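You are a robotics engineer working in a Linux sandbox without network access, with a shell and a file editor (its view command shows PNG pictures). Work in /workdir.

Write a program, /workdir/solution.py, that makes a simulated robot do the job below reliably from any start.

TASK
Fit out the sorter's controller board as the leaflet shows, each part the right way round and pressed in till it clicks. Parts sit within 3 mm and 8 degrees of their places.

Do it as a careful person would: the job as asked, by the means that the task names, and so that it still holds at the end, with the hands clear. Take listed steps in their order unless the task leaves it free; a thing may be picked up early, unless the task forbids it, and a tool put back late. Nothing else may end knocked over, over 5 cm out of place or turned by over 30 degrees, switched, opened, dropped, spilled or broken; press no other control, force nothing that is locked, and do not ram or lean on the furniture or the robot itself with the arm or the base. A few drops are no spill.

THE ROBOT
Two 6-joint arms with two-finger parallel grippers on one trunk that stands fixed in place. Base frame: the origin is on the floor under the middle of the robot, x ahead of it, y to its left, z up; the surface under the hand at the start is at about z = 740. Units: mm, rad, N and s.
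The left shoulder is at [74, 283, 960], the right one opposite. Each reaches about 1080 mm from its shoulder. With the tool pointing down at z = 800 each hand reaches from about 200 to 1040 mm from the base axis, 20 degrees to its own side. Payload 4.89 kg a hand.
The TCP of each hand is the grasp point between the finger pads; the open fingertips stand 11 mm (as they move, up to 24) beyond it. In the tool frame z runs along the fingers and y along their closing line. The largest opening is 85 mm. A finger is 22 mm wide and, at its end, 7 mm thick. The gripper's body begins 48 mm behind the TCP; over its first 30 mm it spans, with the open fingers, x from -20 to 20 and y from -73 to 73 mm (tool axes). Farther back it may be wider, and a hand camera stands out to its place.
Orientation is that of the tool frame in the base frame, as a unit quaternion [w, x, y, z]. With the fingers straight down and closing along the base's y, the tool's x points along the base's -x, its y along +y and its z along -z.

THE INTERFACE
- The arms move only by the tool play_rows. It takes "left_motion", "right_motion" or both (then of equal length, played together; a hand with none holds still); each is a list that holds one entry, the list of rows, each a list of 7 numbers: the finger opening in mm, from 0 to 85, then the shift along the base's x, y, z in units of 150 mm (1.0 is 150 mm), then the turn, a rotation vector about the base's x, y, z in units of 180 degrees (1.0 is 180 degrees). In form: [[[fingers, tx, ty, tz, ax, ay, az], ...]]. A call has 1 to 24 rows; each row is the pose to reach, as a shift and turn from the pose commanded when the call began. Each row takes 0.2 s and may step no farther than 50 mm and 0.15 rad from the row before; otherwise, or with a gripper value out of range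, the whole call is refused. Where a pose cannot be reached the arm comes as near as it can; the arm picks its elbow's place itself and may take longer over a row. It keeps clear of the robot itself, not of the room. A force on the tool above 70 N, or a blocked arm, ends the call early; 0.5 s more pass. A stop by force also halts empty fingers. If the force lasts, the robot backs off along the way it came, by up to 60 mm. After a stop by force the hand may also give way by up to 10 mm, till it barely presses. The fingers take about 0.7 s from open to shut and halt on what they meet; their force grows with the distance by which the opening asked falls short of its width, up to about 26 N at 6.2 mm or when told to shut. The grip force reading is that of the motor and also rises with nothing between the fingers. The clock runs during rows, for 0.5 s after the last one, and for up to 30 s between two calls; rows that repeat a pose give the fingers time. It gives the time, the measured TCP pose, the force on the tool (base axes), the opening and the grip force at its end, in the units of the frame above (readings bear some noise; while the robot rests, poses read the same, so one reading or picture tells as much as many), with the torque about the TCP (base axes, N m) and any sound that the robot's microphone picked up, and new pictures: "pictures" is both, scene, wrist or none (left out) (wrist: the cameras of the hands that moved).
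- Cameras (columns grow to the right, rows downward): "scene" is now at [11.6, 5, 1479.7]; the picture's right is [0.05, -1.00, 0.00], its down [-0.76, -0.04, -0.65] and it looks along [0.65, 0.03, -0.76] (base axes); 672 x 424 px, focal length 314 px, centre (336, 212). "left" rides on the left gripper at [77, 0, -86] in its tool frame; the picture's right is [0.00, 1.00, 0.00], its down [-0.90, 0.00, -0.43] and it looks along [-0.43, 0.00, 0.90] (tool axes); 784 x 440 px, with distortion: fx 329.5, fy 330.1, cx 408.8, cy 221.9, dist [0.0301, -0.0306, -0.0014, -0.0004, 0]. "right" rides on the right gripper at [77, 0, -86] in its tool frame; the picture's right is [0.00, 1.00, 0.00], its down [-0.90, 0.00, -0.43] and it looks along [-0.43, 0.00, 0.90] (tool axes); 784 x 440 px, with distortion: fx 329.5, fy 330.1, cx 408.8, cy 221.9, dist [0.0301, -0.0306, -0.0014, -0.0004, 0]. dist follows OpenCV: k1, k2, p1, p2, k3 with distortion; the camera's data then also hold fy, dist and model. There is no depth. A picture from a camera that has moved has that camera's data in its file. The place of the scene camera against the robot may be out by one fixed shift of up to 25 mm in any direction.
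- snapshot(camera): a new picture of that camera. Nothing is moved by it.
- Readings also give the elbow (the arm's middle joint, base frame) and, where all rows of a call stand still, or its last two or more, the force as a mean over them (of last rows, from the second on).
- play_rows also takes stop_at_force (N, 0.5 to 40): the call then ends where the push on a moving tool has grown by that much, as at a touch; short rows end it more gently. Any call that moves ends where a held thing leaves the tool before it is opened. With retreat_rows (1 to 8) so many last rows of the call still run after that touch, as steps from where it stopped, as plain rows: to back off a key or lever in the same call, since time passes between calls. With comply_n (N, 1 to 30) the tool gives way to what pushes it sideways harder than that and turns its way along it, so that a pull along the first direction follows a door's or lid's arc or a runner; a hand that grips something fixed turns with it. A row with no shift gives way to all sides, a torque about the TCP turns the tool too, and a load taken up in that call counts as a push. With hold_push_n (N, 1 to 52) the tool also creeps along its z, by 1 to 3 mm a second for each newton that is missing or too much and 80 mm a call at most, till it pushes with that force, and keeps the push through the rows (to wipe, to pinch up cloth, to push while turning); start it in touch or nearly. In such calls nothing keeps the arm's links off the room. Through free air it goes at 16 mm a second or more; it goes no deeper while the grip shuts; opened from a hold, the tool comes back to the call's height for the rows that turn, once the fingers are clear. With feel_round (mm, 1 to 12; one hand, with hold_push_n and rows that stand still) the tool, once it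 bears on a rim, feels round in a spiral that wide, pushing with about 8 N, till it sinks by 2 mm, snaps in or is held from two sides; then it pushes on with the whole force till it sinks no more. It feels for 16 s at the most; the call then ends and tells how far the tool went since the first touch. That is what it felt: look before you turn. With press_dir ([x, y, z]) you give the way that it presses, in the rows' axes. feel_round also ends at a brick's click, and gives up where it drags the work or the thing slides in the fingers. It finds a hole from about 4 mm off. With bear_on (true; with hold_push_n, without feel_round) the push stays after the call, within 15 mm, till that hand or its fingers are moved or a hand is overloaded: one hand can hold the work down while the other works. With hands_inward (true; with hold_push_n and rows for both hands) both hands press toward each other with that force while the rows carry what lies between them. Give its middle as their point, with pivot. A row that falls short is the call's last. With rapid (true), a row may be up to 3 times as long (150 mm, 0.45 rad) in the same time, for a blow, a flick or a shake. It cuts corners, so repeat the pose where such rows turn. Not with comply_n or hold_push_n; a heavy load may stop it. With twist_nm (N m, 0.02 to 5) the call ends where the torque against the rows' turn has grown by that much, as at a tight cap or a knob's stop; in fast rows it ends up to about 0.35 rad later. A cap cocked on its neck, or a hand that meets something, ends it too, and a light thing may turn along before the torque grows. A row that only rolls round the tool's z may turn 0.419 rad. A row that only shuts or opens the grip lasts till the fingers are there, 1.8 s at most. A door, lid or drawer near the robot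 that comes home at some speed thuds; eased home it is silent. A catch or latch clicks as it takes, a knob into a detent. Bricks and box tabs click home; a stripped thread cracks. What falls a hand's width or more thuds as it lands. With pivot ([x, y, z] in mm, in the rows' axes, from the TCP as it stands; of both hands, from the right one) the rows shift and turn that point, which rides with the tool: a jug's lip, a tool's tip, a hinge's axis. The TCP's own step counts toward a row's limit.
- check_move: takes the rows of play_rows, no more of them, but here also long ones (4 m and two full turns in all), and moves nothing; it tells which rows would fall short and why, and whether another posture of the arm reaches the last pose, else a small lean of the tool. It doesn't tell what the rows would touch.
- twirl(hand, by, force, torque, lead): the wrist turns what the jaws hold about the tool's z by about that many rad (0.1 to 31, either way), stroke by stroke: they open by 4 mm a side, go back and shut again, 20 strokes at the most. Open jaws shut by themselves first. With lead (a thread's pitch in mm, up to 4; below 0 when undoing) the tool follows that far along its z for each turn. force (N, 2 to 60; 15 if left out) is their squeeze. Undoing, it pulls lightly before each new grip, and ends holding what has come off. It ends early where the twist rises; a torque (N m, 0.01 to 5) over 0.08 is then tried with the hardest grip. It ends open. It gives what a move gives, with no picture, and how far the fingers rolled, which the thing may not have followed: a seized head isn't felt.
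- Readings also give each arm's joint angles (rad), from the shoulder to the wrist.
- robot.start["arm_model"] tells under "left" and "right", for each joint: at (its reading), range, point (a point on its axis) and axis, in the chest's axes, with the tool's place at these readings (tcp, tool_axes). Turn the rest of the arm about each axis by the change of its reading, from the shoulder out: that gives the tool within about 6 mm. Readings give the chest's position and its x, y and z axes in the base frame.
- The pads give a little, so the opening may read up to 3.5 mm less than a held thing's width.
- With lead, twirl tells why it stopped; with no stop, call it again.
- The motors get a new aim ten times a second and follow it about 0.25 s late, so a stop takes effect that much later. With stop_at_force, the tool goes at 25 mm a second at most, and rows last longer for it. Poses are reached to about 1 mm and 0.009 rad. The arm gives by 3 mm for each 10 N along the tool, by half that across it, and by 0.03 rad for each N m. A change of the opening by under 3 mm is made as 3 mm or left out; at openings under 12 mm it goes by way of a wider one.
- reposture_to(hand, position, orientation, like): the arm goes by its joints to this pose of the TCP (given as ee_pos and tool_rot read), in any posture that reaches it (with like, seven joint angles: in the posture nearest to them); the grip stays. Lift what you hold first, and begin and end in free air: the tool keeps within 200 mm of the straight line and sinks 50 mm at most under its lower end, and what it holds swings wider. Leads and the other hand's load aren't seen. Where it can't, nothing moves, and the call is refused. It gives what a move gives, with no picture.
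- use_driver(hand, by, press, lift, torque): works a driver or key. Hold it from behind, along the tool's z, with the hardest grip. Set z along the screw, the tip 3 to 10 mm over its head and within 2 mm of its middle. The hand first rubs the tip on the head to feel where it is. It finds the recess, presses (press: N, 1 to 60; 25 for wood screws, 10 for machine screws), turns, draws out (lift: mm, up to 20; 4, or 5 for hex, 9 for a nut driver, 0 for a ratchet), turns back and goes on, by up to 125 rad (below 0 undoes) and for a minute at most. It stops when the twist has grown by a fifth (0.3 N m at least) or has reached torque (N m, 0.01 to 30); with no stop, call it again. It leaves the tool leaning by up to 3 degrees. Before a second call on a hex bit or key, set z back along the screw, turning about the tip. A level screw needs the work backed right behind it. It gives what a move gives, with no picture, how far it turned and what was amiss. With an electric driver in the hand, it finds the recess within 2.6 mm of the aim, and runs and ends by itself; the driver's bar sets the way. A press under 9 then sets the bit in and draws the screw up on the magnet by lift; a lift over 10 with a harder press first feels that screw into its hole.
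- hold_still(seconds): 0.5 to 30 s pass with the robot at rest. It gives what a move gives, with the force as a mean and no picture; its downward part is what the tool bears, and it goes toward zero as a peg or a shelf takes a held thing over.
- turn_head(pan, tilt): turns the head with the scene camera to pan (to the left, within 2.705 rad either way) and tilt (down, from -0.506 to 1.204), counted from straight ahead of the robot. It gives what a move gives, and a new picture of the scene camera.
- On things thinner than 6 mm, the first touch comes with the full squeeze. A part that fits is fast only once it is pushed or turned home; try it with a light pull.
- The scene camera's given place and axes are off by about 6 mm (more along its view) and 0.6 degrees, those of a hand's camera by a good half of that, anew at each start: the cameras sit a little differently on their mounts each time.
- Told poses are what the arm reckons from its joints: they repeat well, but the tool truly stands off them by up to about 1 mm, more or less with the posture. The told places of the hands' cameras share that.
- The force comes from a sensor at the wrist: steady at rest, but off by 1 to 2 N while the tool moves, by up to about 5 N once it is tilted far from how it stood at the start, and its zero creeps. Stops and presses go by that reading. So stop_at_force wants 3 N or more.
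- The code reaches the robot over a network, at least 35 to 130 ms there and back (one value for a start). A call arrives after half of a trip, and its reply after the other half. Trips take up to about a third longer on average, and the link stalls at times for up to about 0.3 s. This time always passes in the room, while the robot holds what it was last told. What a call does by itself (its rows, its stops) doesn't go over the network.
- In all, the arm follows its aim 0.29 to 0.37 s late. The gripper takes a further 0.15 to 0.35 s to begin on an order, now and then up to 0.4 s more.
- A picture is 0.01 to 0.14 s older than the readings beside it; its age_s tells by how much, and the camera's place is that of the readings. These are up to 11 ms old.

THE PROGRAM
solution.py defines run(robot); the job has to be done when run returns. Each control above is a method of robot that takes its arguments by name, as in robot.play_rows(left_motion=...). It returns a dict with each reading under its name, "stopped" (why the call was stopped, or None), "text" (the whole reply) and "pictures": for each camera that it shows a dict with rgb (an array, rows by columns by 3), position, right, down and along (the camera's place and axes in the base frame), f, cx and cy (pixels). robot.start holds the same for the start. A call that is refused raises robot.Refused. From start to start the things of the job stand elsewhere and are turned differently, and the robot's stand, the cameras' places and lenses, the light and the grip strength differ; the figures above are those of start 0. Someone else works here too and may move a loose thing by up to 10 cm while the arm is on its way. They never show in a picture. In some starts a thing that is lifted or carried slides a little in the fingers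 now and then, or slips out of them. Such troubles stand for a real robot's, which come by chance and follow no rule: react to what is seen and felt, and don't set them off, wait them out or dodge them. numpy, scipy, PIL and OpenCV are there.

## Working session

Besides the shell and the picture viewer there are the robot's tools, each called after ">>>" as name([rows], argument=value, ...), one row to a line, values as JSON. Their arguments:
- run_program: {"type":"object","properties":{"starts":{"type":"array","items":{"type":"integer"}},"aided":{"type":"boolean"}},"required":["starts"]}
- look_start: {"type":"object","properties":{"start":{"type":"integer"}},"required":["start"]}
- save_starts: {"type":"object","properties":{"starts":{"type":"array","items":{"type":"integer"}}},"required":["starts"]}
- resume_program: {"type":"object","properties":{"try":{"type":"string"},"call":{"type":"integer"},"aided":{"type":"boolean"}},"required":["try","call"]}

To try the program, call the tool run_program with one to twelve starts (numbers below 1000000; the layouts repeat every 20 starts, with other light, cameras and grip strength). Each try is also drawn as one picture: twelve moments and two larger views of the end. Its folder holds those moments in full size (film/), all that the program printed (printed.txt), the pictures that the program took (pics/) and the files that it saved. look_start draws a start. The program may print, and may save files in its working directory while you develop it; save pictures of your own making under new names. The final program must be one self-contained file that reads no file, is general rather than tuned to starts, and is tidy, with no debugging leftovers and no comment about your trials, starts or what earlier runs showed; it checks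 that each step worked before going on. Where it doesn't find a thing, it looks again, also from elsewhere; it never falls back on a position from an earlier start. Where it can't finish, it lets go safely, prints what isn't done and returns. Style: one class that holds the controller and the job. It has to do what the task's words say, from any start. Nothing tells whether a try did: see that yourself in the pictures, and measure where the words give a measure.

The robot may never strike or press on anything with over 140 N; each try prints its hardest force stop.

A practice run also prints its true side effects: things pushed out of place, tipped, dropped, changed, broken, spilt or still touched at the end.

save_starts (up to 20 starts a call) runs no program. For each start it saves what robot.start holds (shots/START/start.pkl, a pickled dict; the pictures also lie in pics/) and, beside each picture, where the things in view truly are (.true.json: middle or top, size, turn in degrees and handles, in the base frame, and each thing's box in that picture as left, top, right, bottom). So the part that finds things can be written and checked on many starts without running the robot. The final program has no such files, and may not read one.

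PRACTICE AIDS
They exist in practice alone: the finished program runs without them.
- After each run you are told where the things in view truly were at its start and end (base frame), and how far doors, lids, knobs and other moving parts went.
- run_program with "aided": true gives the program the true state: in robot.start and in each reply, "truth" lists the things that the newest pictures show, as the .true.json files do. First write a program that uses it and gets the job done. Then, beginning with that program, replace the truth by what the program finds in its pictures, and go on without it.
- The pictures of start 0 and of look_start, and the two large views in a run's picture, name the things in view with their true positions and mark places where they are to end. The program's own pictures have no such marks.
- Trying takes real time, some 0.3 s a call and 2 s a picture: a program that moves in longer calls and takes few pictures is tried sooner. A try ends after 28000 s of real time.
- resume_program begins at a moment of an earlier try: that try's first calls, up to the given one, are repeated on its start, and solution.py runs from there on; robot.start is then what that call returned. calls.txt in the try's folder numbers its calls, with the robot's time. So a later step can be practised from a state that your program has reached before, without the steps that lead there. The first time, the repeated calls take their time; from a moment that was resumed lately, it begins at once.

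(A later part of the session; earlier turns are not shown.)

```bash
cd /workdir; cat src/e_plan.py; cat src/c_kit.py
```

```text
# ---------------------------------------------------------------- planning the grips

TOP = turn('y', 180)
LEAST_CONTACT = 10.0
PLAYS = ((5.0, 0.0), (2.6, 0.5))
FINGER = make_shape(finger_solids(0)[4:], 2.0).points - (0, 0, tip_depth(0))
FINGER = FINGER[FINGER[:, 2] > -47]
FINGER_BLOCKS = np.float32([corners_of(solid)[[0, 6]] - (0, 0, tip_depth(0)) for solid in finger_solids(0)[4:]])


def twins(name):
    """The turns about its upright axis that leave a part the same."""
    return [turn('z', degrees) for degrees in range(0, 360, 15 if is_round(name) else 360)]


@functools.lru_cache(maxsize=None)
def fine_skin(name):
    return skin(SHAPES[name], 1.0)[:3]


def grips_along(name, closing, approach, offsets):
    """Grips on a part that close and come in along these of its directions, at every depth and at these offsets aside.

    A grip's tips is the fingertips' pose in the part's frame, its bite how far they reach past the middle of
    what the pads touch; its hold grows with both that bite and that area."""
    points, normals, areas = fine_skin(name)
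    rot, middle = np.array([np.cross(closing, approach), closing, approach]).T, SHAPES[name].middle
    x, y, z = ((points - middle) @ rot).T
    depths, grips = np.arange(z.min() + 3, z.max() + 2, 0.6 if np.ptp(z) < 12 else 1.0), []
    for offset in offsets:
        cover = np.clip(PAD_WIDTH / 2 - 0.3 - abs(x - offset), 0, 1) * np.clip(depths[:, None] - 0.3 - z, 0, 1)
        ends, touched, centres = [], [], []
        for side in (-1, 1):
            ends.append(np.where(cover > 0, side * y, -99).max(1))
            touch = cover * areas * np.maximum(side * normals @ closing, 0) ** 4 \
                * np.exp(np.minimum(side * y - ends[-1][:, None], 0) / 1.2)
            touched.append(touch.sum(1) + 1e-6)
            centres.append(touch @ np.c_[x, z] / touched[-1][:, None])
        contact = np.minimum(*touched) * np.exp(-(np.subtract(*centres) ** 2).sum(1) / 25)
        centre, width = (ends[1] - ends[0]) / 2, ends[0] + ends[1]
        swept = (abs(x - offset) < PAD_WIDTH / 2 + 1.5) & (z < depths[:, None] + 1.5)
        span = 2 * np.where(swept, abs(y - centre[:, None]), 0).max(1)
        bite = depths - np.maximum(*centres)[:, 1]
        hold = np.log(np.clip(contact, 1, 150)) + 0.001 * contact - 0.01 * abs(offset) + 0.02 * (np.minimum(bite, 6) - 2)
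        grips += [SimpleNamespace(tips=frame(rot, middle + rot @ (offset, centre[i], depths[i])),
                                  width=width[i], span=span[i], bite=bite[i], hold=hold[i])
                  for i in np.flatnonzero((contact > LEAST_CONTACT) & (span < width + 2.5) & (span < 65))]
    return grips


def tool_of(grip):
    """The tool's pose in the part's frame."""
    return grip.tips @ shift(0, 0, -tip_depth(grip.width))


def both_ways(grip):
    """The grip with the hand's camera on the one side and on the other."""
    return [grip, changed(grip, tips=grip.tips @ turn('z', 180))]


def finger_points(poses, gaps):
    """Points on the lower fingers, for fingertips at these poses and openings."""
    points = FINGER + np.reshape(gaps, (-1, 1, 1)) * (0, 0.5, 0)
    points = np.concatenate([points, points * (1, -1, 1)], axis=1)
    return (points @ poses[:, :3, :3].transpose(0, 2, 1) + poses[:, None, :3, 3]).astype(np.float32)


def make_terrain(things, centre, leads=()):
    """How high these things, each solids at a pose, stand around centre: with a narrow berth and with a wide one.

    The wide one also allows for what else may lie beside the mat."""
    origin, heights = np.round(centre[:2]) - 130, np.full((261, 261), TABLE, np.float32)
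    blocks = [apply(pose, corners_of(solid)) for solids, pose in things for solid in solids]
    for corners in sorted(blocks, key=lambda corners: corners[:, 2].max()):
        hull = cv2.convexHull(np.round((corners[:, :2] - origin) * 16).astype(np.int32))
        cv2.fillConvexPoly(heights, hull, float(corners[:, 2].max()), cv2.LINE_8, 4)
    narrow = cv2.dilate(heights, np.ones((3, 3), np.uint8))
    for x, y in (np.int32(point[:2] - origin) for point in leads):
        if 0 <= min(x, y) and max(x, y) < len(narrow):
            narrow[y, x] = max(narrow[y, x], TABLE + LEAD)
    clutter = np.float32(TABLE + LEAD * (abs(origin[0] + np.arange(len(narrow))) > 360))
    return SimpleNamespace(origin=origin.astype(np.float32), narrow=narrow,
                           wide=np.maximum(cv2.dilate(narrow, np.ones((5, 5), np.uint8)), clutter))


def wrist_clear(tool, terrain):
    points = apply(tool, [WRIST.points])
    return (points[..., 2] - height_at(terrain.wide, points, terrain.origin)).min() > 4


def finger_room(poses, gaps, heights, origin):
    points = finger_points(poses, gaps)
    return (points[..., 2] - height_at(heights, points, origin)).min(1)


def with_room(grips, pose, terrain, least):
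    """Those grips on a part at pose that stay that far above the terrain, each with the opening that has room."""
    if not grips:
        return []
    poses, spans = pose @ np.array([grip.tips for grip in grips]), np.array([grip.span for grip in grips])
    shut, kept = finger_room(poses, spans, terrain.narrow, terrain.origin), {}
    for play, cost in PLAYS[::-1]:
        gaps = np.maximum(spans + 2 * play, 12.5)
        narrow = np.minimum(shut, finger_room(poses, gaps, terrain.narrow, terrain.origin))
        wide = finger_room(poses, gaps, terrain.wide, terrain.origin)
        for i in np.flatnonzero(narrow >= least):
            hold = grips[i].hold - cost - 0.4 * (wide[i] < least) - 0.15 * (narrow[i] < 1.5)
            if i not in kept or hold > kept[i].hold:
                kept[i] = changed(grips[i], gap=gaps[i], room=narrow[i], hold=hold)
    return sorted(kept.values(), key=lambda grip: -grip.hold)


def picking_grips(name, pose, terrain):
    """The grips by which a part at pose can be lifted, coming from about straight above; the best first."""
    down, grips = -pose[2, :3], []
    axes = [twin[:3, 0] for twin in twins(name)[:12]] if is_round(name) else list(np.eye(3)[:2])
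    for closing in axes + [np.eye(3)[2]]:
        if abs(closing @ down) > (0.14 if is_round(name) and abs(down[2]) < 0.7 else 0.75):
            continue
        straight = unit(down - closing * (closing @ down))
        for degrees in (0, -15, 15, -30, 30):
            approach = Rotation.from_rotvec(closing * math.radians(degrees)).apply(straight)
            lean = math.degrees(math.acos(min(1, approach @ down)))
            grips += [changed(grip, hold=grip.hold - 0.015 * lean)
                      for grip in grips_along(name, closing, approach, np.arange(-16.5, 17, 3 if is_round(name) else 1.5))]
    return with_room(grips, pose, terrain, 0.4)


def ways_out(name, pose, terrain):
    """The slides that are open to a part: each one's heading, length and how well it then lies for a grip.

    A part that is pushed turns till one of its sides lies flat on the finger, and gives way to walls."""
    def buried(moved):
        there = apply(moved, points)
        return (there[:, 2] + 2 < height_at(terrain.narrow, there[None], terrain.origin)).mean()

    def under(heights, moved):
        return height_at(heights, apply(moved, [[centre]]), terrain.origin)[0, 0]

    points, side = apply(pose, fine_skin(name)[0]), pose[:3, np.abs(pose[2, :3]).argmin()]
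    centre, level = points.mean(0), np.full_like(terrain.narrow, points[:, 2].min() + 0.6)
    grips = first_of(picking_grips(name, pose, changed(terrain, narrow=level, wide=level)), by_offset=False)[:8]
    steps = cv2.morphologyEx(terrain.narrow, cv2.MORPH_GRADIENT, np.ones((3, 3), np.uint8)) > 2
    free = cv2.distanceTransform(np.uint8(~steps), cv2.DIST_L2, 3)
    for degrees in range(0, 360, 15):
        heading, twist = degrees + math.degrees(math.atan2(side[1], side[0])), (degrees + 45) % 90 - 45
        way, aside = shift(*centre) @ turn('z', heading), 0
        for length in range(5, 61, 5):
            turned = turn('z', twist * min(1, length / 20) - heading) @ shift(*-centre)
            aside = next((y for y in aside + np.array([0, -1.3, 1.3, -2.6, 2.6])
                          if buried(way @ shift(length, y, 0) @ turned) < buried(np.eye(4)) + 0.02), math.inf)
            if abs(aside) > 6:
                break
            moved = way @ shift(length, aside, 0) @ turned
            hold = max((grip.hold for grip in with_room(grips, moved @ pose, terrain, 0.4)), default=0)
            falls = under(terrain.narrow, moved) < points[:, 2].min() - 3
            yield heading, length, (min(hold, 2.5) * (not falls) + 0.05 * min(under(free, moved), 28)
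                                    - 0.012 * length - 0.006 * abs(twist) - 0.05 * abs(aside))


def shoves(name, pose, terrain):
    """Pushes with the shut fingers that bring a part where there is more room to grip it."""
    points = apply(pose, fine_skin(name)[0])
    centre, low = points.mean(0), points[:, 2].min()
    own, places = make_terrain([(SOLIDS[name], pose)], centre), np.arange(-56, 60, 2)
    for heading, slides in itertools.groupby(ways_out(name, pose, terrain), key=lambda slide: slide[0]):
        slides, way = list(slides), shift(*centre[:2], 0) @ turn('z', heading)
        for across, aside in [(90, aside) for aside in (0, -3, 3, -6, 6)] + [(0, aside) for aside in (0, -3, 3)]:
            track = np.array([way @ shift(x, aside, 0) @ turn('z', across) @ TOP for x in places])
            first = max(0, np.argmax(finger_room(track, 0, own.narrow, own.origin) + max(low, TABLE) + 1.5 < 0) - 2)
            needs = 1.2 - finger_room(track[first:], 0, terrain.narrow, terrain.origin)
            for _, length, worth in slides:
                height = max(low + 1.2, needs[:length // 2 + 4].max())
                if height < centre[2] + 0.25 * (centre[2] - low):
                    grip = SimpleNamespace(tips=inverse(pose) @ shift(0, 0, height) @ track[first], width=0.0, gap=0.0)
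                    yield SimpleNamespace(way='shove', pose=pose, grip=grip, slide=(length + 4) * way[:3, 0],
                                          worth=worth - 0.03 * abs(aside) - 0.15 * (not across))


@functools.lru_cache(maxsize=None)
def top_grips(name):
    """The grips from a part's top, by which it can be pressed in; a fuse would turn if held by its narrow ends."""
    grips = []
    for across, degrees in itertools.product((0,) if 'fuse' in name else (0, 90), (0, -15, 15, -28, 28)):
        rot = (turn('z', across) @ TOP @ turn('y', degrees))[:3, :3]
        grips += [changed(grip, hold=grip.hold - 0.025 * abs(degrees) - across / 100)
                  for grip in grips_along(name, rot[:, 1], rot[:, 2], (0,)) if grip.tips[2, 3] > 1.5]
    return grips


@functools.lru_cache(maxsize=None)
def side_grips(name):
    """The grips from a part's sides, by which it can be taken from a hand that holds it from below."""
    rots = [(turn('z', degrees) @ turn('y', 90))[:3, :3] for degrees in range(0, 360, 90)]
    grips = [changed(way, gap=grip.span + 10)
             for rot in rots for grip in grips_along(name, rot[:, 1], rot[:, 2], np.arange(-16.5, 17, 1.5))
             for way in both_ways(grip) if grip.tips[:3, 3] @ rot[:, 2] < 5]
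    return first_of(sorted(grips, key=lambda grip: -grip.hold), by_offset=True)


def from_below(grip):
    return grip.tips[2, 2] > 0.6


def from_above(grip):
    return grip.tips[2, 2] < -0.35


@functools.lru_cache(maxsize=None)
def hand_shape(gap):
    return make_shape(finger_solids(gap) + WRIST.solids, 6.0)


def fingers_clear(first, grips, room):
    """For each of these grips, whether its fingers keep that far off those of a first one, shut or open."""
    poses, clear = inverse(first.tips) @ np.array([grip.tips for grip in grips]), True
    for own, theirs in ((first.width, 'gap'), (first.width, 'width'), (first.width + 8, 'width')):
        x, y, z = np.moveaxis(finger_points(poses, [getattr(grip, theirs) for grip in grips]), -1, 0)
        x, y = abs(x), abs(y) - np.float32(own / 2)
        for low, high in FINGER_BLOCKS:
            outside = np.max([x - high[0], low[1] - y, y - high[1], low[2] - z, z - high[2]], axis=0)
            clear &= outside.min(1) > room
    return clear


def hands_clear(first, second):
    """Whether two hands with these grips on one part keep well off each other."""
    rooms = []
    for a, b in ((first, second), (second, first)):
        points = hand_shape(round(b.width + 8)).points
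        points = apply(inverse(tool_of(a)) @ tool_of(b), points[points[:, 2] < -25])
        rooms.append(distance(hand_shape(round(a.width + 8)), points).min())
    return min(rooms) > 8 and -0.7 < first.tips[:3, 2] @ second.tips[:3, 2] < 0.35


def meeting_turn(giver, give, take):
    """How a part is turned for a handover, so that the hands come at it from their own sides and from above."""
    a, b = give.tips[:3, 2], take.tips[:3, 2]
    across, down = unit(a - b), unit(a + b + 0.02 * give.tips[:3, 1])
    down = unit(down - across * (down @ across))
    x, z = SIDE[giver] * across, -down
    return frame(np.array([x, np.cross(z, x), z]))


def alike(a, b):
    """Whether two grips come in the same way."""
    return np.allclose(a.tips[:3, :3], b.tips[:3, :3], atol=0.01)


def first_of(grips, by_offset):
    """Of the grips that come in the same way, and at the same offset if that is to count, the first."""
    first = {}
    for grip in grips:
        offset = round(grip.tips[:3, 0] @ grip.tips[:3, 3], 1)
        first.setdefault((*np.round(grip.tips[:3, :3], 2).ravel(), by_offset and offset), grip)
    return list(first.values())


def few(grips):
    """The grips that come in as the first one does that closes the same way."""
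    first = {}
    return [grip for grip in grips if alike(grip, first.setdefault(tuple(np.round(grip.tips[:3, 1])), grip))]


# ---------------------------------------------------------------- finding the kit

PAINT = {'table': (75, 125, 105), 'mat': (140, 145, 160), 'pink': (215, 170, 180), 'board': (35, 110, 60),
         'black': (45, 45, 48), 'green': (80, 165, 90), 'steel': (190, 190, 190), 'hole': (20, 25, 20)}


def plane_points(half, grain):
    x, y = np.meshgrid(*(np.arange(-h, h + grain / 2, grain) for h in half))
    return np.stack([x, y, 0 * x], -1)


def contrast(rgb, shown):
    """Local contrast of brightness and colour, which light and lens leave much the same."""
    r, g, b = np.moveaxis(np.log(rgb.astype(np.float32) + 20), -1, 0)
    layers = np.dstack([(r + g + b) / 4, g - r, g - b]) * shown[..., None]
    return (layers - blurred(layers, 12) / (blurred(shown, 12)[..., None] + 1e-3)) * shown[..., None]


def draw_kit(eye, half, grain):
    """The kit as seen from eye, laid out in the plane of its board."""
    size = plane_points(half, grain).shape[:2]
    drawing = np.full((*size, 3), PAINT['table'], np.uint8)
    for outline, z0, z1, colour in [MAT] + HOLDER_SOLIDS + BOARD.solids:
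        ends = [eye[:2] + (outline - eye[:2]) * (eye[2] - BOARD_TOP) / (eye[2] - z) for z in (z0, z1)]
        for points, shade in ((np.vstack(ends), 0.6), (ends[1], 1.0)):
            hull = cv2.convexHull(np.round((points + half) / grain * 16).astype(np.int32))
            cv2.fillConvexPoly(drawing, hull, [shade * c for c in PAINT[colour]], cv2.LINE_AA, 4)
    return contrast(drawing, np.ones(size, bool))


def match_kit(view, guess, half, play, grain, turns, lifts):
    """Slide a drawing of the kit over the picture; gives the kit's pose and how well it fits."""
    drawing = draw_kit(apply(inverse(guess), view.pose[:3, 3]), half, grain)
    grid = plane_points(np.add(half, play), grain) + (0, 0, BOARD_TOP)
    best = (guess, -1.0)
    for degrees, lift in itertools.product(turns, lifts):
        pose = guess @ shift(0, 0, lift) @ turn('z', degrees)
        seen = contrast(*sample(view, apply(pose, grid)))
        _, score, _, (u, v) = cv2.minMaxLoc(cv2.matchTemplate(seen, drawing, cv2.TM_CCORR_NORMED))
        if score > best[1]:
            best = (pose @ shift(u * grain - play, v * grain - play, 0), score)
    return best


def sight_board(view, guess, play):
    """The kit's pose from one close picture of its board, and the share of its edges found."""
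    pose, _ = match_kit(view, guess, (160, 104), play, 2, (-4, -2, 0, 2, 4), range(-24, 25, 8))
    pose, _ = match_kit(view, pose, (160, 104), 5, 1, (-1, 0, 1), range(-6, 7, 2))
    return fit_edges(BOARD, pose, [view], (4, 3, 3, 2, 2, 1.5), (5, 5, 5, 0.02, 0.02, 0.02))[:2]


def solve_mount(sightings, mount):
    """Where a camera truly sits on its hand, and where the kit stands as that arm reckons.

    Each sighting is the tool's pose and the kit's pose in the camera's axes."""
    kit = sightings[0][0] @ mount @ sightings[0][1]
    noise = np.array([0.12, 0.12, 0.2, 0.0015, 0.0015, 0.001])
    slack = np.repeat([6.0, 0.01, 30.0, 0.05], 3)

    def misfit(x):
        errors = [step_of(inverse(tool @ mount @ nudge(x[:6]) @ seen) @ kit @ nudge(x[6:])) for tool, seen in sightings]
        return np.r_[(errors / noise).ravel(), x / slack]

    x = least_squares(misfit, np.zeros(12), x_scale=slack).x
    return mount @ nudge(x[:6]), kit @ nudge(x[6:])
```

```bash
cd /workdir; cat src/d_parts.py
```

```text
# ---------------------------------------------------------------- finding the parts

# Each colour's hue in degrees, and the saturation at which it begins.
HUES = {'red': (32, 0.36), 'orange': (61, 0.3), 'brass': (76, 0.27), 'yellow': (83, 0.25), 'green': (165, 0.31),
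        'blue': (242, 0.3), 'navy': (251, 0.27), 'purple': (314, 0.2)}
COLOURS = [*HUES, 'white', 'black', 'hole', 'steel', 'print']
MAT_TONE = (-0.067, -0.1)
SLANTS, EDGE_WORTH, KNOWN_WORTH = 8, 4.0, 0.25
WHITE, STEEL = (SLANTS + COLOURS.index(colour) for colour in ('white', 'steel'))
LIKELY, SURE = 0.25, 0.55
FIXED_SOLIDS = [MAT, PLATE] + HOLDER_SOLIDS + BOARD_SOLIDS + CAPACITORS
REGION = np.array([600, 380])
SIGHTLINES = unit(np.array([v for v in itertools.product(range(-5, 6), repeat=3) if np.abs(v).max() == 5], np.float32))


def tones(rgb, tint):
    """Red against green, yellow against blue, and brightness, on a scale that shadows don't stretch."""
    r, g, b = np.moveaxis(np.log(rgb.astype(np.float32) + 10), -1, 0)
    return (r - g) / 2 ** 0.5 - float(tint[0]), (r + g - 2 * b) / 6 ** 0.5 - float(tint[1]), (r + g + b) / 3


def measure_tint(views):
    """A camera's colour cast, from how the bare mat looks in its pictures."""
    grid = plane_points((330, 110), 4) + (0, 25, 0)
    bare = distance(make_body([PLATE] + HOLDER_SOLIDS), grid + (0, 0, 5)) > 10
    seen = np.vstack([rgb[shown & bare] for rgb, shown in (sample(view, grid) for view in views)])
    return np.median(tones(seen, MAT_TONE)[:2], axis=1)


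def likeness(tone, level, colour, shaded):
    """From -1 to 1, how much each pixel looks like that colour; level is the brightness of the ground.

    Between the fingers, shade and glare leave less to go by."""
    a, b, light = tone
    if colour in HUES:
        hue, least = math.radians(HUES[colour][0]), HUES[colour][1] * (0.45 if shaded and colour != 'green' else 1)
        along, across = a * math.cos(hue) + b * math.sin(hue), b * math.cos(hue) - a * math.sin(hue)
        doubt = np.clip(level - light - 0.4, 0, 0.6)
        return np.clip(np.minimum((along - least) / 0.08, (0.08 + 0.15 * along - abs(across)) / 0.05), doubt - 1, 1)
    vivid, light = np.hypot(a, b), light - level
    if colour in ('white', 'steel') and shaded:
        return np.clip((0.16 - vivid) / 0.05, -1, 0.7)
    if colour == 'white':
        return np.clip(np.minimum((light - 0.12) / 0.12, (0.15 - np.hypot(a - 0.01, b - 0.04)) / 0.04), -1, 1)
    if colour == 'steel':
        unlike_mat = (np.hypot(a - MAT_TONE[0], b - MAT_TONE[1]) - 0.09) / 0.08
        stands_out = np.clip(np.maximum(np.maximum(light - 0.2, -light - 0.3) / 0.15, unlike_mat), -0.15, 0.7)
        return np.clip(np.minimum(stands_out, (0.16 - vivid) / 0.05), -1, 1)
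    return np.clip(np.minimum((-light - 0.55) / 0.2, (0.3 - vivid) / 0.08 if colour == 'black' else 1), -1, 1)


def make_ground(fitted):
    """The kit with the parts at these places fitted, and how high it stands with and without its holders."""
    solids = FIXED_SOLIDS + [(outline + (x, y), z0 + SOCKET_TOP, z1 + SOCKET_TOP, colour)
                             for name, x, y in fitted for outline, z0, z1, colour in SOLIDS[name] if z0 >= 0]
    maps = []
    for left_out in (None, 'pink'):
        heights = np.full(2 * REGION[::-1] + 1, TABLE, np.float32)
        for outline, _, top, colour in sorted(solids, key=lambda solid: solid[2]):
            if colour != left_out:
                cv2.fillConvexPoly(heights, np.round(outline + REGION).astype(np.int32), top)
        maps.append(cv2.erode(heights, np.ones((3, 3), np.uint8)))
    return SimpleNamespace(solids=solids, heights=maps[0], bare=maps[1])


def height_at(heights, points, origin):
    """The heights under a grid of points, on a map with a cell for each millimetre from origin on."""
    cells = (points[..., :2] - origin).astype(np.float32)
    return cv2.remap(heights, cells, None, cv2.INTER_NEAREST, borderMode=cv2.BORDER_REPLICATE)


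def headroom(shape, poses, ground, pins=True):
    """How far a part at each of these poses is above what bears it; its pins may be in a holder."""
    own = np.vstack([shape.corners, shape.points[::4]])
    own = own[pins | (own[:, 2] >= 0)]
    points = own @ poses[:, :3, :3].transpose(0, 2, 1) + poses[:, None, :3, 3]
    under = np.where(own[:, 2] < 0, height_at(ground.bare, points, -REGION), height_at(ground.heights, points, -REGION))
    return (points[..., 2] - under).min(1)


def is_round(name):
    return name in ('knob', 'buzzer')


def is_keyed(name):
    return not is_round(name) and 'fuse' not in name


@functools.lru_cache(maxsize=None)
def rests(name):
    """The directions, in a part's own axes, that point up when it lies or stands still on a flat top."""
    shape, found = SHAPES[name], [np.array([0, 0, 1.0])]
    planes = ConvexHull(shape.corners - shape.middle).equations
    for *normal, offset in planes:
        up = -np.array(normal)
        if is_round(name):
            up = np.array([0, math.hypot(*up[:2]), up[2]])
        steady = (planes[:, :3] @ (-offset * np.array(normal)) + planes[:, 3]).max() < 0.15
        if steady and max(up @ known for known in found) < 0.95:
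            found.append(up)
    return np.array(found)


@functools.lru_cache(maxsize=None)
def model_of(name):
    """A part's surface and edge points, and how much each of them shows along each line of sight."""
    pitch = 3.0 if np.ptp(SHAPES[name].corners) > 28 else 2.4
    shape = make_shape(SOLIDS[name], pitch)
    points, normals, areas, colours = skin(shape, pitch)
    if 'relay' in name:
        colours[(normals[:, 2] > 0) & (np.abs(points[:, :2]) < (9, 6)).all(1)] = 'print'
    weights = np.zeros((len(SIGHTLINES), len(points) + len(shape.points)), np.float32)
    for row, line in zip(weights, SIGHTLINES):
        eye = shape.middle + 200 * line
        index = np.flatnonzero(normals @ line > -0.12)
        index = index[np.isinf(cast(shape, points[index] + 0.05 * normals[index], eye + 40 * normals[index]))]
        row[index] = areas[index]
        index = visible(shape, eye)
        row[len(points) + index] = EDGE_WORTH * shape.lengths[index] * np.linalg.norm(np.cross(shape.tangents[index], line), axis=1)
    every = np.vstack([points, shape.points])
    return SimpleNamespace(points=np.c_[every, np.ones(len(every))].T.astype(np.float32), weights=weights,
                           normals=normals.T.astype(np.float32), tangents=shape.tangents.T.astype(np.float32),
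                           layers=np.array([SLANTS + COLOURS.index(colour) for colour in colours], np.float32))


def make_patch(view, target, half=46.0):
    """The piece of a picture around target, as a camera aimed straight at it would show it.

    Its layers tell where there are edges of each slant and where there is each colour, blurred and sharp.
    A colour counts for little where a known thing has it."""
    eye = view.pose[:3, 3]
    far = float(np.linalg.norm(target - eye))
    pose = frame(Rotation.from_rotvec(swing(view.pose[:3, 2], target - eye)).as_matrix() @ view.pose[:3, :3], eye)
    grain = max(far / view.focal[0], 0.5)
    grid = apply(pose, plane_points([round(half / grain) * grain] * 2, grain) + (0, 0, far))
    rgb, shown = sample(view, grid)
    depth, known = np.where(shown, np.float32(1e4), np.float32(0)), np.full(shown.shape, -1)
    for body, place in view.blockers:
        back, colour = inverse(place), body.solids[0][3]
        share = cast(body, apply(back, eye), apply(back, 1.5 * grid[::2, ::2].reshape(-1, 3) - 0.5 * eye))
        share = share.reshape(grid[::2, ::2].shape[:2]).repeat(2, 0).repeat(2, 1)[:len(grid), :len(grid)]
        known[1.5 * far * share < depth] = COLOURS.index(colour) if colour in COLOURS else -1
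        depth = np.minimum(depth, 1.5 * far * share)
    tone = tones(blurred(rgb, 0.5), view.tint)
    level = float(np.median(tone[2][shown])) if shown.any() else 0.0
    smooth = blurred(np.dstack(tone) * (1.2, 1.2, 1.0), 0.6)
    gx, gy = (cv2.Scharr(smooth, cv2.CV_32F, 1 - k, k) / 32 for k in (0, 1))
    slopes = [np.linalg.norm(gy * math.cos(a) - gx * math.sin(a), axis=2) for a in np.arange(SLANTS) * math.pi / SLANTS]
    edges = [np.maximum(slopes[k] - slopes[k - SLANTS // 2] - 0.008, 0) for k in range(SLANTS)]
    edges = [edge / (edge + 0.04) for edge in edges]
    colours = [np.minimum(likeness(tone, level, colour, view.shaded), np.where(known == k, KNOWN_WORTH, 1))
               for k, colour in enumerate(COLOURS[:-1])]
    colours.append(np.clip(3 * blurred(np.max(edges, axis=0), 1.2 / grain) - 0.4, -1, 1))
    layers = [np.vstack([blurred(cv2.dilate(edge, np.ones((size, size), np.uint8)), sigma) - 0.3 for edge in edges]
                        + [blurred(colour, sigma) for colour in colours])
              for size, sigma in ((3, 1.0 / grain), (1, 0.5))]
    return SimpleNamespace(view=view, back=inverse(pose), focal=far / grain, size=len(grid), layers=layers,
                           depth=depth.astype(np.float32), worth=min(1.0, 180 / far))


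def rate(name, poses, patches, sharp):
    """How well the pictures bear out a part at each of these poses, the most that they could,
    and the most that they could with nothing in the way. White looks grey unless it faces up."""
    model, scores, most, whole = model_of(name), 0, 0, 0
    count, layers = len(model.layers), model.layers
    if WHITE in layers:
        layers = np.where((layers == WHITE) & (poses[:, 2, :3] @ model.normals < 0.6), np.float32(STEEL), layers)
    best = np.where(np.arange(model.points.shape[1]) < count, np.float32(1), np.float32(0.4))
    for patch in patches:
        local = (patch.back @ poses)[:, :3].astype(np.float32)
        line = -unit(np.einsum('nji,nj->ni', local[:, :, :3], local @ np.float32([*SHAPES[name].middle, 1])))
        weights = model.weights[(line @ SIGHTLINES.T).argmax(1)]
        weights[:, :count] *= np.maximum(line @ model.normals, 0)
        whole += patch.worth * (weights @ best)
        x, y, z = (local[:, k] @ model.points for k in range(3))
        u, v = (np.clip(a * np.float32(patch.focal) / z + (patch.size - 1) / 2, 0, patch.size - 1) for a in (x, y))
        weights *= cv2.remap(patch.depth, u, v, cv2.INTER_NEAREST) > z - 2.5
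        slant = np.arctan2(local[:, 1, :3] @ model.tangents, local[:, 0, :3] @ model.tangents)
        v[:, :count] += patch.size * layers
        v[:, count:] += patch.size * (np.rint(slant * (SLANTS / math.pi)).astype(np.int16) % SLANTS)
        scores += patch.worth * np.einsum('nm,nm->n', weights, cv2.remap(patch.layers[sharp], u, v, cv2.INTER_LINEAR))
        most += patch.worth * (weights @ best)
    return scores, most, whole


def settle(name, seeds, judge, spread, rounds=9, keep=32):
    """Improve the best seeds by random steps about the part's middle, dropping the worse ones as it goes.

    spread is the first steps' size along and about the part's axes. Gives the poses that are left, best first."""
    rng, centred = np.random.default_rng(0), shift(*SHAPES[name].middle)
    poses, scores = seeds, judge(seeds, False)
    for k in range(rounds):
        chosen = []
        for i in np.argsort(-scores)[:600]:
            if all(np.trace(poses[i, :3, :3].T @ poses[j, :3, :3]) < 2.9 for j in chosen):
                chosen.append(i)
                if len(chosen) >= max(3, keep * 0.7 ** k):
                    break
        poses, sharp = poses[chosen], k >= rounds - 4
        steps = rng.normal(size=(len(poses), 24 + 6 * k, 6)) * spread * 0.8 ** k
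        steps = np.concatenate([steps, -steps], 1)
        tried = judge((poses[:, None] @ centred @ nudge(steps.reshape(-1, 6)).reshape(len(poses), -1, 4, 4)
                       @ inverse(centred)).reshape(-1, 4, 4), sharp).reshape(len(poses), -1)
        best = np.take_along_axis(steps, np.argsort(-tried)[:, :6, None], 1)
        poses = poses @ centred @ nudge(best.mean(1)) @ inverse(centred)
        scores = judge(poses, sharp)
    order = np.argsort(-scores)
    return poses[order], scores[order]


def resting_poses(name, spot, ground):
    """Poses in which a part could lie about that spot."""
    shape = SHAPES[name]
    tilts = [nudge([0, 0, 0, *(swing(up, (0, 0, 1)) if up[2] > -0.99 else (math.pi, 0, 0))]) for up in rests(name)]
    lying = np.array([turn('z', yaw) @ tilt @ shift(*-shape.middle) for tilt in tilts for yaw in range(0, 360, 15)])
    poses = np.vstack([shift(spot[0] + x, spot[1] + y, 0) @ lying
                       for x, y in itertools.product(range(-10, 11, 5), repeat=2) if math.hypot(x, y) < 12])
    poses[:, 2, 3] -= headroom(shape, poses, ground)
    held = [shift(x, y, HOLDER_TOP) @ turn('z', turned + flip) for kind, x, y, turned in HOLDERS for flip in (0, 180)
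            if kind in name and math.dist((x, y), spot[:2]) < 20]
    return np.vstack([poses, *(pose[None] for pose in held)])


def look_alikes(name, pose):
    """The poses in which a part's main block fills about the same room."""
    core = shift(*corners_of(SOLIDS[name][0]).mean(0))
    return np.array([pose @ core @ frame(rot) @ inverse(core) for rot in Rotation.create_group('O').as_matrix()])


def judged(name, pose, patches, slack, hidden=0.3):
    """A part at about that pose, brought onto the pictures' edges, with how well they bear it out.

    Up to the share given as hidden may be out of sight without counting against it."""
    pose, share, drifts = fit_edges(SHAPES[name], pose, [patch.view for patch in patches], (2, 1.5, 1.5), slack)
    score, most, whole = (value[0] for value in rate(name, pose[None], patches, True))
    sight = min(1, most / whole / (1 - hidden))
    return SimpleNamespace(name=name, pose=pose, drifts=drifts, sight=sight,
                           score=score / sum(patch.worth for patch in patches),
                           quality=sight * math.sqrt(max(score, 0) / (most + 1) * share))


def evidence(part):
    return part.score * part.quality


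def middle_of(part):
    return apply(part.pose, SHAPES[part.name].middle)


def on_board(part):
    return bool((np.abs(middle_of(part)[:2]) < (134, 84)).all())


def overlap(a, b):
    """Whether two parts would lie well within each other, or one squarely on the other."""
    if math.dist(middle_of(a)[:2], middle_of(b)[:2]) > 55:
        return False
    for p, q in ((a, b), (b, a)):
        shape, back = SHAPES[p.name], inverse(p.pose)
        plumb = apply(back, middle_of(q) + np.outer(np.arange(-30, 31), (0, 0, 1)))
        within = distance(shape, apply(back @ q.pose, SHAPES[q.name].points)) < -0.7
        if within.mean() > 0.08 or distance(shape, plumb).min() < 2:
            return True
    return False


def find_lying(name, spot, patches, ground):
    """The part as it best fits the pictures of a spot on the table, or None if it is clearly not there."""
    def judge(poses, sharp):
        room = headroom(SHAPES[name], poses, ground)
        lean = np.arccos(np.clip((poses[:, 2, :3] @ rests(name).T).max(1), -1, 1))
        scores, most, _ = rate(name, poses, patches, sharp)
        unlikely = np.clip(-room - 1, 0, 15) + np.clip(room - 1.2, 0, 2) + np.minimum(lean / 0.17, 1)
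        return scores - 0.03 * most * unlikely

    def refined(poses):
        poses, _ = settle(name, poses, judge, np.repeat([0.8, 0.07], 3), 6, 16)
        pose = poses[0] @ turn('z', 180 * ('fuse' in name and poses[0, 2, 1] + 0.5 * poses[0, :2, 0].sum() < 0))
        return judged(name, pose, patches, np.repeat([1.0, 0.05], 3))

    seeds = resting_poses(name, spot, ground)
    scores, most, _ = rate(name, seeds, patches[:3], False)
    if scores.max() < 0.1 * most.mean():
        return None
    seeds, spread = seeds[np.argsort(-scores)], np.repeat([2.2, 0.17], 3)
    if is_round(name):
        groups = [settle(name, seeds[abs(seeds[:, 2, 2] - up) < 0.5], judge, spread, 7, 12)[0] for up in (1, 0, -1)]
        groups.append(np.array([groups[1][0] @ flip for flip in look_alikes(name, np.eye(4)) if flip[2, 2] < -0.5]))
    else:
        poses, _ = settle(name, seeds[:600], judge, spread, 7, 40)
        groups = [np.vstack([poses, look_alikes(name, poses[0])])]
    part = max(map(refined, groups), key=evidence)
    misplaced = any(kind not in name and math.dist(part.pose[:3, 3], (x, y, HOLDER_TOP)) < 4.5
                    for kind, x, y, _ in HOLDERS) and part.pose[2, 2] > 0.98
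    sunk = -headroom(SHAPES[name], part.pose[None], ground)[0]
    if misplaced or headroom(SHAPES[name], part.pose[None], ground, pins=part.quality < SURE)[0] < -5:
        return None
    return changed(part, pose=shift(0, 0, sunk * (0 < sunk < 2.5)) @ part.pose)


def ways_held(name, guess, tool):
    """The guess, and the other ways round in which a part could be between the fingers just as well."""
    ways = np.array(sorted(look_alikes(name, guess), key=lambda way: apart(way, guess)[1]))
    widths = np.ptp(tool[:3, 1] @ ways[:, :3, :3] @ corners_of(SOLIDS[name][0]).T, axis=1)
    upright, by_top = ways[1:, :3, 2] @ guess[:3, 2] > 0.7, guess[:3, 2] @ tool[:3, 2] < -0.5
    return ways[np.r_[True, (abs(widths[1:] - widths[0]) < 1.5) & np.where(upright, is_keyed(name), not by_top)]]


def find_held(name, ways, tool, views):
    """A part between the fingers, about at one of these poses; the first is the likeliest.

    The pads leave it free only to slide along them and to turn about their closing line."""
    def slides(step, count):
        span = step * np.arange(-count, count + 1)
        return np.array([(x, 0, z, 0, angle / 15, 0) for x, z, angle in itertools.product(span, repeat=3)])

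    def judge(way, steps, sharp):
        poses = centred @ nudge(steps) @ inverse(centred) @ way
        scores, most, whole = rate(name, poses, patches, sharp)
        slid = ((steps * (1, 0, 1, 0, 15, 0)) ** 2).sum(1)
        return scores / (most + 0.15 * whole) - 0.012 * np.sqrt(slid), poses

    centred, found = frame(tool[:3, :3], apply(ways[0], SHAPES[name].middle)), []
    patches = [make_patch(view, centred[:3, 3]) for view in views]
    for way in ways:
        steps = slides(1.6, 5)
        steps = (steps[np.argsort(-judge(way, steps, False)[0])[:4], None] + slides(0.5, 2)).reshape(-1, 6)
        worth, poses = judge(way, steps, True)
        unlikely = 0.015 * bool(found) + 0.1 * (way[:3, 2] @ ways[0][:3, 2] < 0.7)
        found.append((worth.max() - unlikely, poses[worth.argmax()]))
    worth, pose = max(found, key=lambda choice: choice[0])
    closing = np.abs(tool[:3, 1] @ pose[:3, :3]) > 0.7
    slack = np.r_[np.where(closing, 0.05, 1.0), np.where(closing, 0.03, 0.002)]
    return changed(judged(name, pose, patches, slack, 0.8), worth=worth)


def sign_of(name):
    """How a part is spotted: by which colours, how high over the ground and on a patch of what size."""
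    signs = {'display': (('white',), 16, 10), 'processor': (('navy',), 17, 10), 'driver': (('red', 'brass'), 12, 6),
             'relay': (None, 13, 6), 'fuse': (None, 5, 4), 'plug': (None, 9, 4), 'knob': (None, 15, 4), 'buzzer': (None, 17, 4)}
    colours, height, size = signs[name.split()[-1]]
    return colours or (SOLIDS[name][0][3],), height, size


def colour_map(colours, height, views, centre, half, ground):
    """A grid at that height over the ground, and how well the pictures agree on one of these colours there.

    With no colours, any that stands out from what is around it will do."""
    grid = plane_points(np.add(half, (20, 20)), 2) + (centre[0], centre[1], 0)
    grid[..., 2] = blurred(height_at(ground.bare, grid, -REGION), 4) + height
    total, count = 0, 0.3
    for view in views:
        rgb, shown = sample(view, grid)
        tone = tones(rgb, view.tint)
        usual = [blurred(layer * shown, 12) / (blurred(shown, 12) + 1e-3) for layer in tone]
        likes = [likeness(tone, usual[2], colour, False) for colour in colours] \
            or [scale * abs(layer - mean) - 0.7 for layer, mean, scale in zip(tone, usual, (10, 10, 4))]
        weight = shown * np.minimum(1, 300 / np.linalg.norm(grid - view.pose[:3, 3], axis=2)) ** 3
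        total, count = total + weight * np.clip(np.max(likes, axis=0), 0, 1), count + weight
    return grid, total / count


def spots_of(sign, views, centre, half, ground):
    """Where, within half of centre, the pictures agree on such a sign; the clearest first."""
    colours, height, size = sign
    grid, agreed = colour_map(colours, height, views, centre, half, ground)
    peak = blurred(agreed, size / 2) - blurred(agreed, size * 1.3)
    tops = (peak > 0.05) & (peak == cv2.dilate(peak, np.ones((11, 11), np.uint8))) \
        & (np.abs(grid[..., :2] - centre[:2]) < half).all(2)
    return grid[tops][np.argsort(-peak[tops])]


def patches_at(spot, views, ground, count=4):
    """Patches of a spot from the nearest few views that show it."""
    near = {}
    for solid in ground.solids:
        if np.linalg.norm(solid[0].mean(0) - spot[:2]) < 60 + np.ptp(solid[0], axis=0).max() / 2:
            near.setdefault({'board': 'green', 'steel': None}.get(solid[3], solid[3]), []).append(solid)
    bodies = [(make_body([(*solid[:3], colour) for solid in solids]), np.eye(4)) for colour, solids in near.items()]
    around = spot + 12 * np.vstack([np.eye(3), -np.eye(3)])
    views = sorted((view for view in views if shows(view, around).sum() > 4),
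                   key=lambda view: np.linalg.norm(view.pose[:3, 3] - spot))
    return [make_patch(past(view, bodies), spot) for view in views[:count]]


def identify(names, spot, views, ground):
    """Of these parts, the one that best fits the pictures of a spot, if any does."""
    patches = patches_at(spot, views, ground)
    fits = [find_lying(name, spot, patches, ground) for name in dict.fromkeys(names) if len(patches) > 1]
    return [part for part in sorted(filter(None, fits), key=lambda part: part.score)[-1:] if part.quality > LIKELY]


def distinct(parts):
    """These parts, less those that a likelier one leaves no room for; the likeliest first."""
    kept = []
    for part in sorted(parts, key=evidence, reverse=True):
        if not any(overlap(part, other) for other in kept):
            kept.append(part)
    return sorted(kept, key=lambda part: -part.quality)


def find_parts(wanted, views, centre, half, tries, ground):
    """All that looks like one of the wanted parts within half of centre."""
    found = []
    for sign in dict.fromkeys(map(sign_of, wanted)):
        names, seen = [name for name in wanted if sign_of(name) == sign], []
        for spot in spots_of(sign, views, centre, half, ground)[:tries + len(names)]:
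            sure = [middle_of(part)[:2] for part in seen if part.quality > SURE]
            if len(sure) < len(names) and all(math.dist(spot[:2], other) > 11 for other in sure):
                seen += identify(names, spot, views, ground)
        found += seen
    return distinct(found)


def comb(name, views, centre, half, ground):
    """Try a part at every spot within half of centre that is not bare, for where its colour does not show."""
    grid, odd = colour_map((), 7, views, centre, half, ground)
    spots = grid[10:-10:9, 10:-10:9][cv2.dilate(blurred(odd, 2), np.ones((9, 9), np.uint8))[10:-10:9, 10:-10:9] > 0.25]
    spots[:, 2] = np.minimum(spots[:, 2], BOARD_TOP + 7) + 2
    return distinct([part for spot in spots for part in identify([name], spot, views, ground)])


def find_leads(part, views):
    """Points on the thin things, such as leads, that lie on the table around a part."""
    grid = plane_points((80, 80), 1) + (*np.round(middle_of(part)[:2]), TABLE + LEAD / 2)
    marks, count = 0, 0
    for view in views:
        view = changed(view, free=view.free.copy())
        blank(view, [block_of(SHAPES[part.name])], part.pose)
        rgb, shown = sample(view, grid)
        shown = cv2.erode(np.uint8(shown), np.ones((3, 3), np.uint8))
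        tone, under = (np.dstack([*tones(image, view.tint), shown]) for image in (rgb, cv2.medianBlur(rgb, 15)))
        around = np.array([np.roll(under, step, (0, 1)) for step in itertools.product((-14, 0, 14), repeat=2)])
        a, b, light, hidden = np.moveaxis(tone - around, -1, 0)
        marks = marks + shown * ((np.hypot(a, b) > 0.15) | (light < -0.5) | (hidden > 0)).all(0)
        count = count + shown
    beside = distance(make_body([MAT]), grid * (1, 1, 0)) > 6
    return grid[cv2.medianBlur(np.uint8(beside & (2 * marks > count)), 3) > 0]
```

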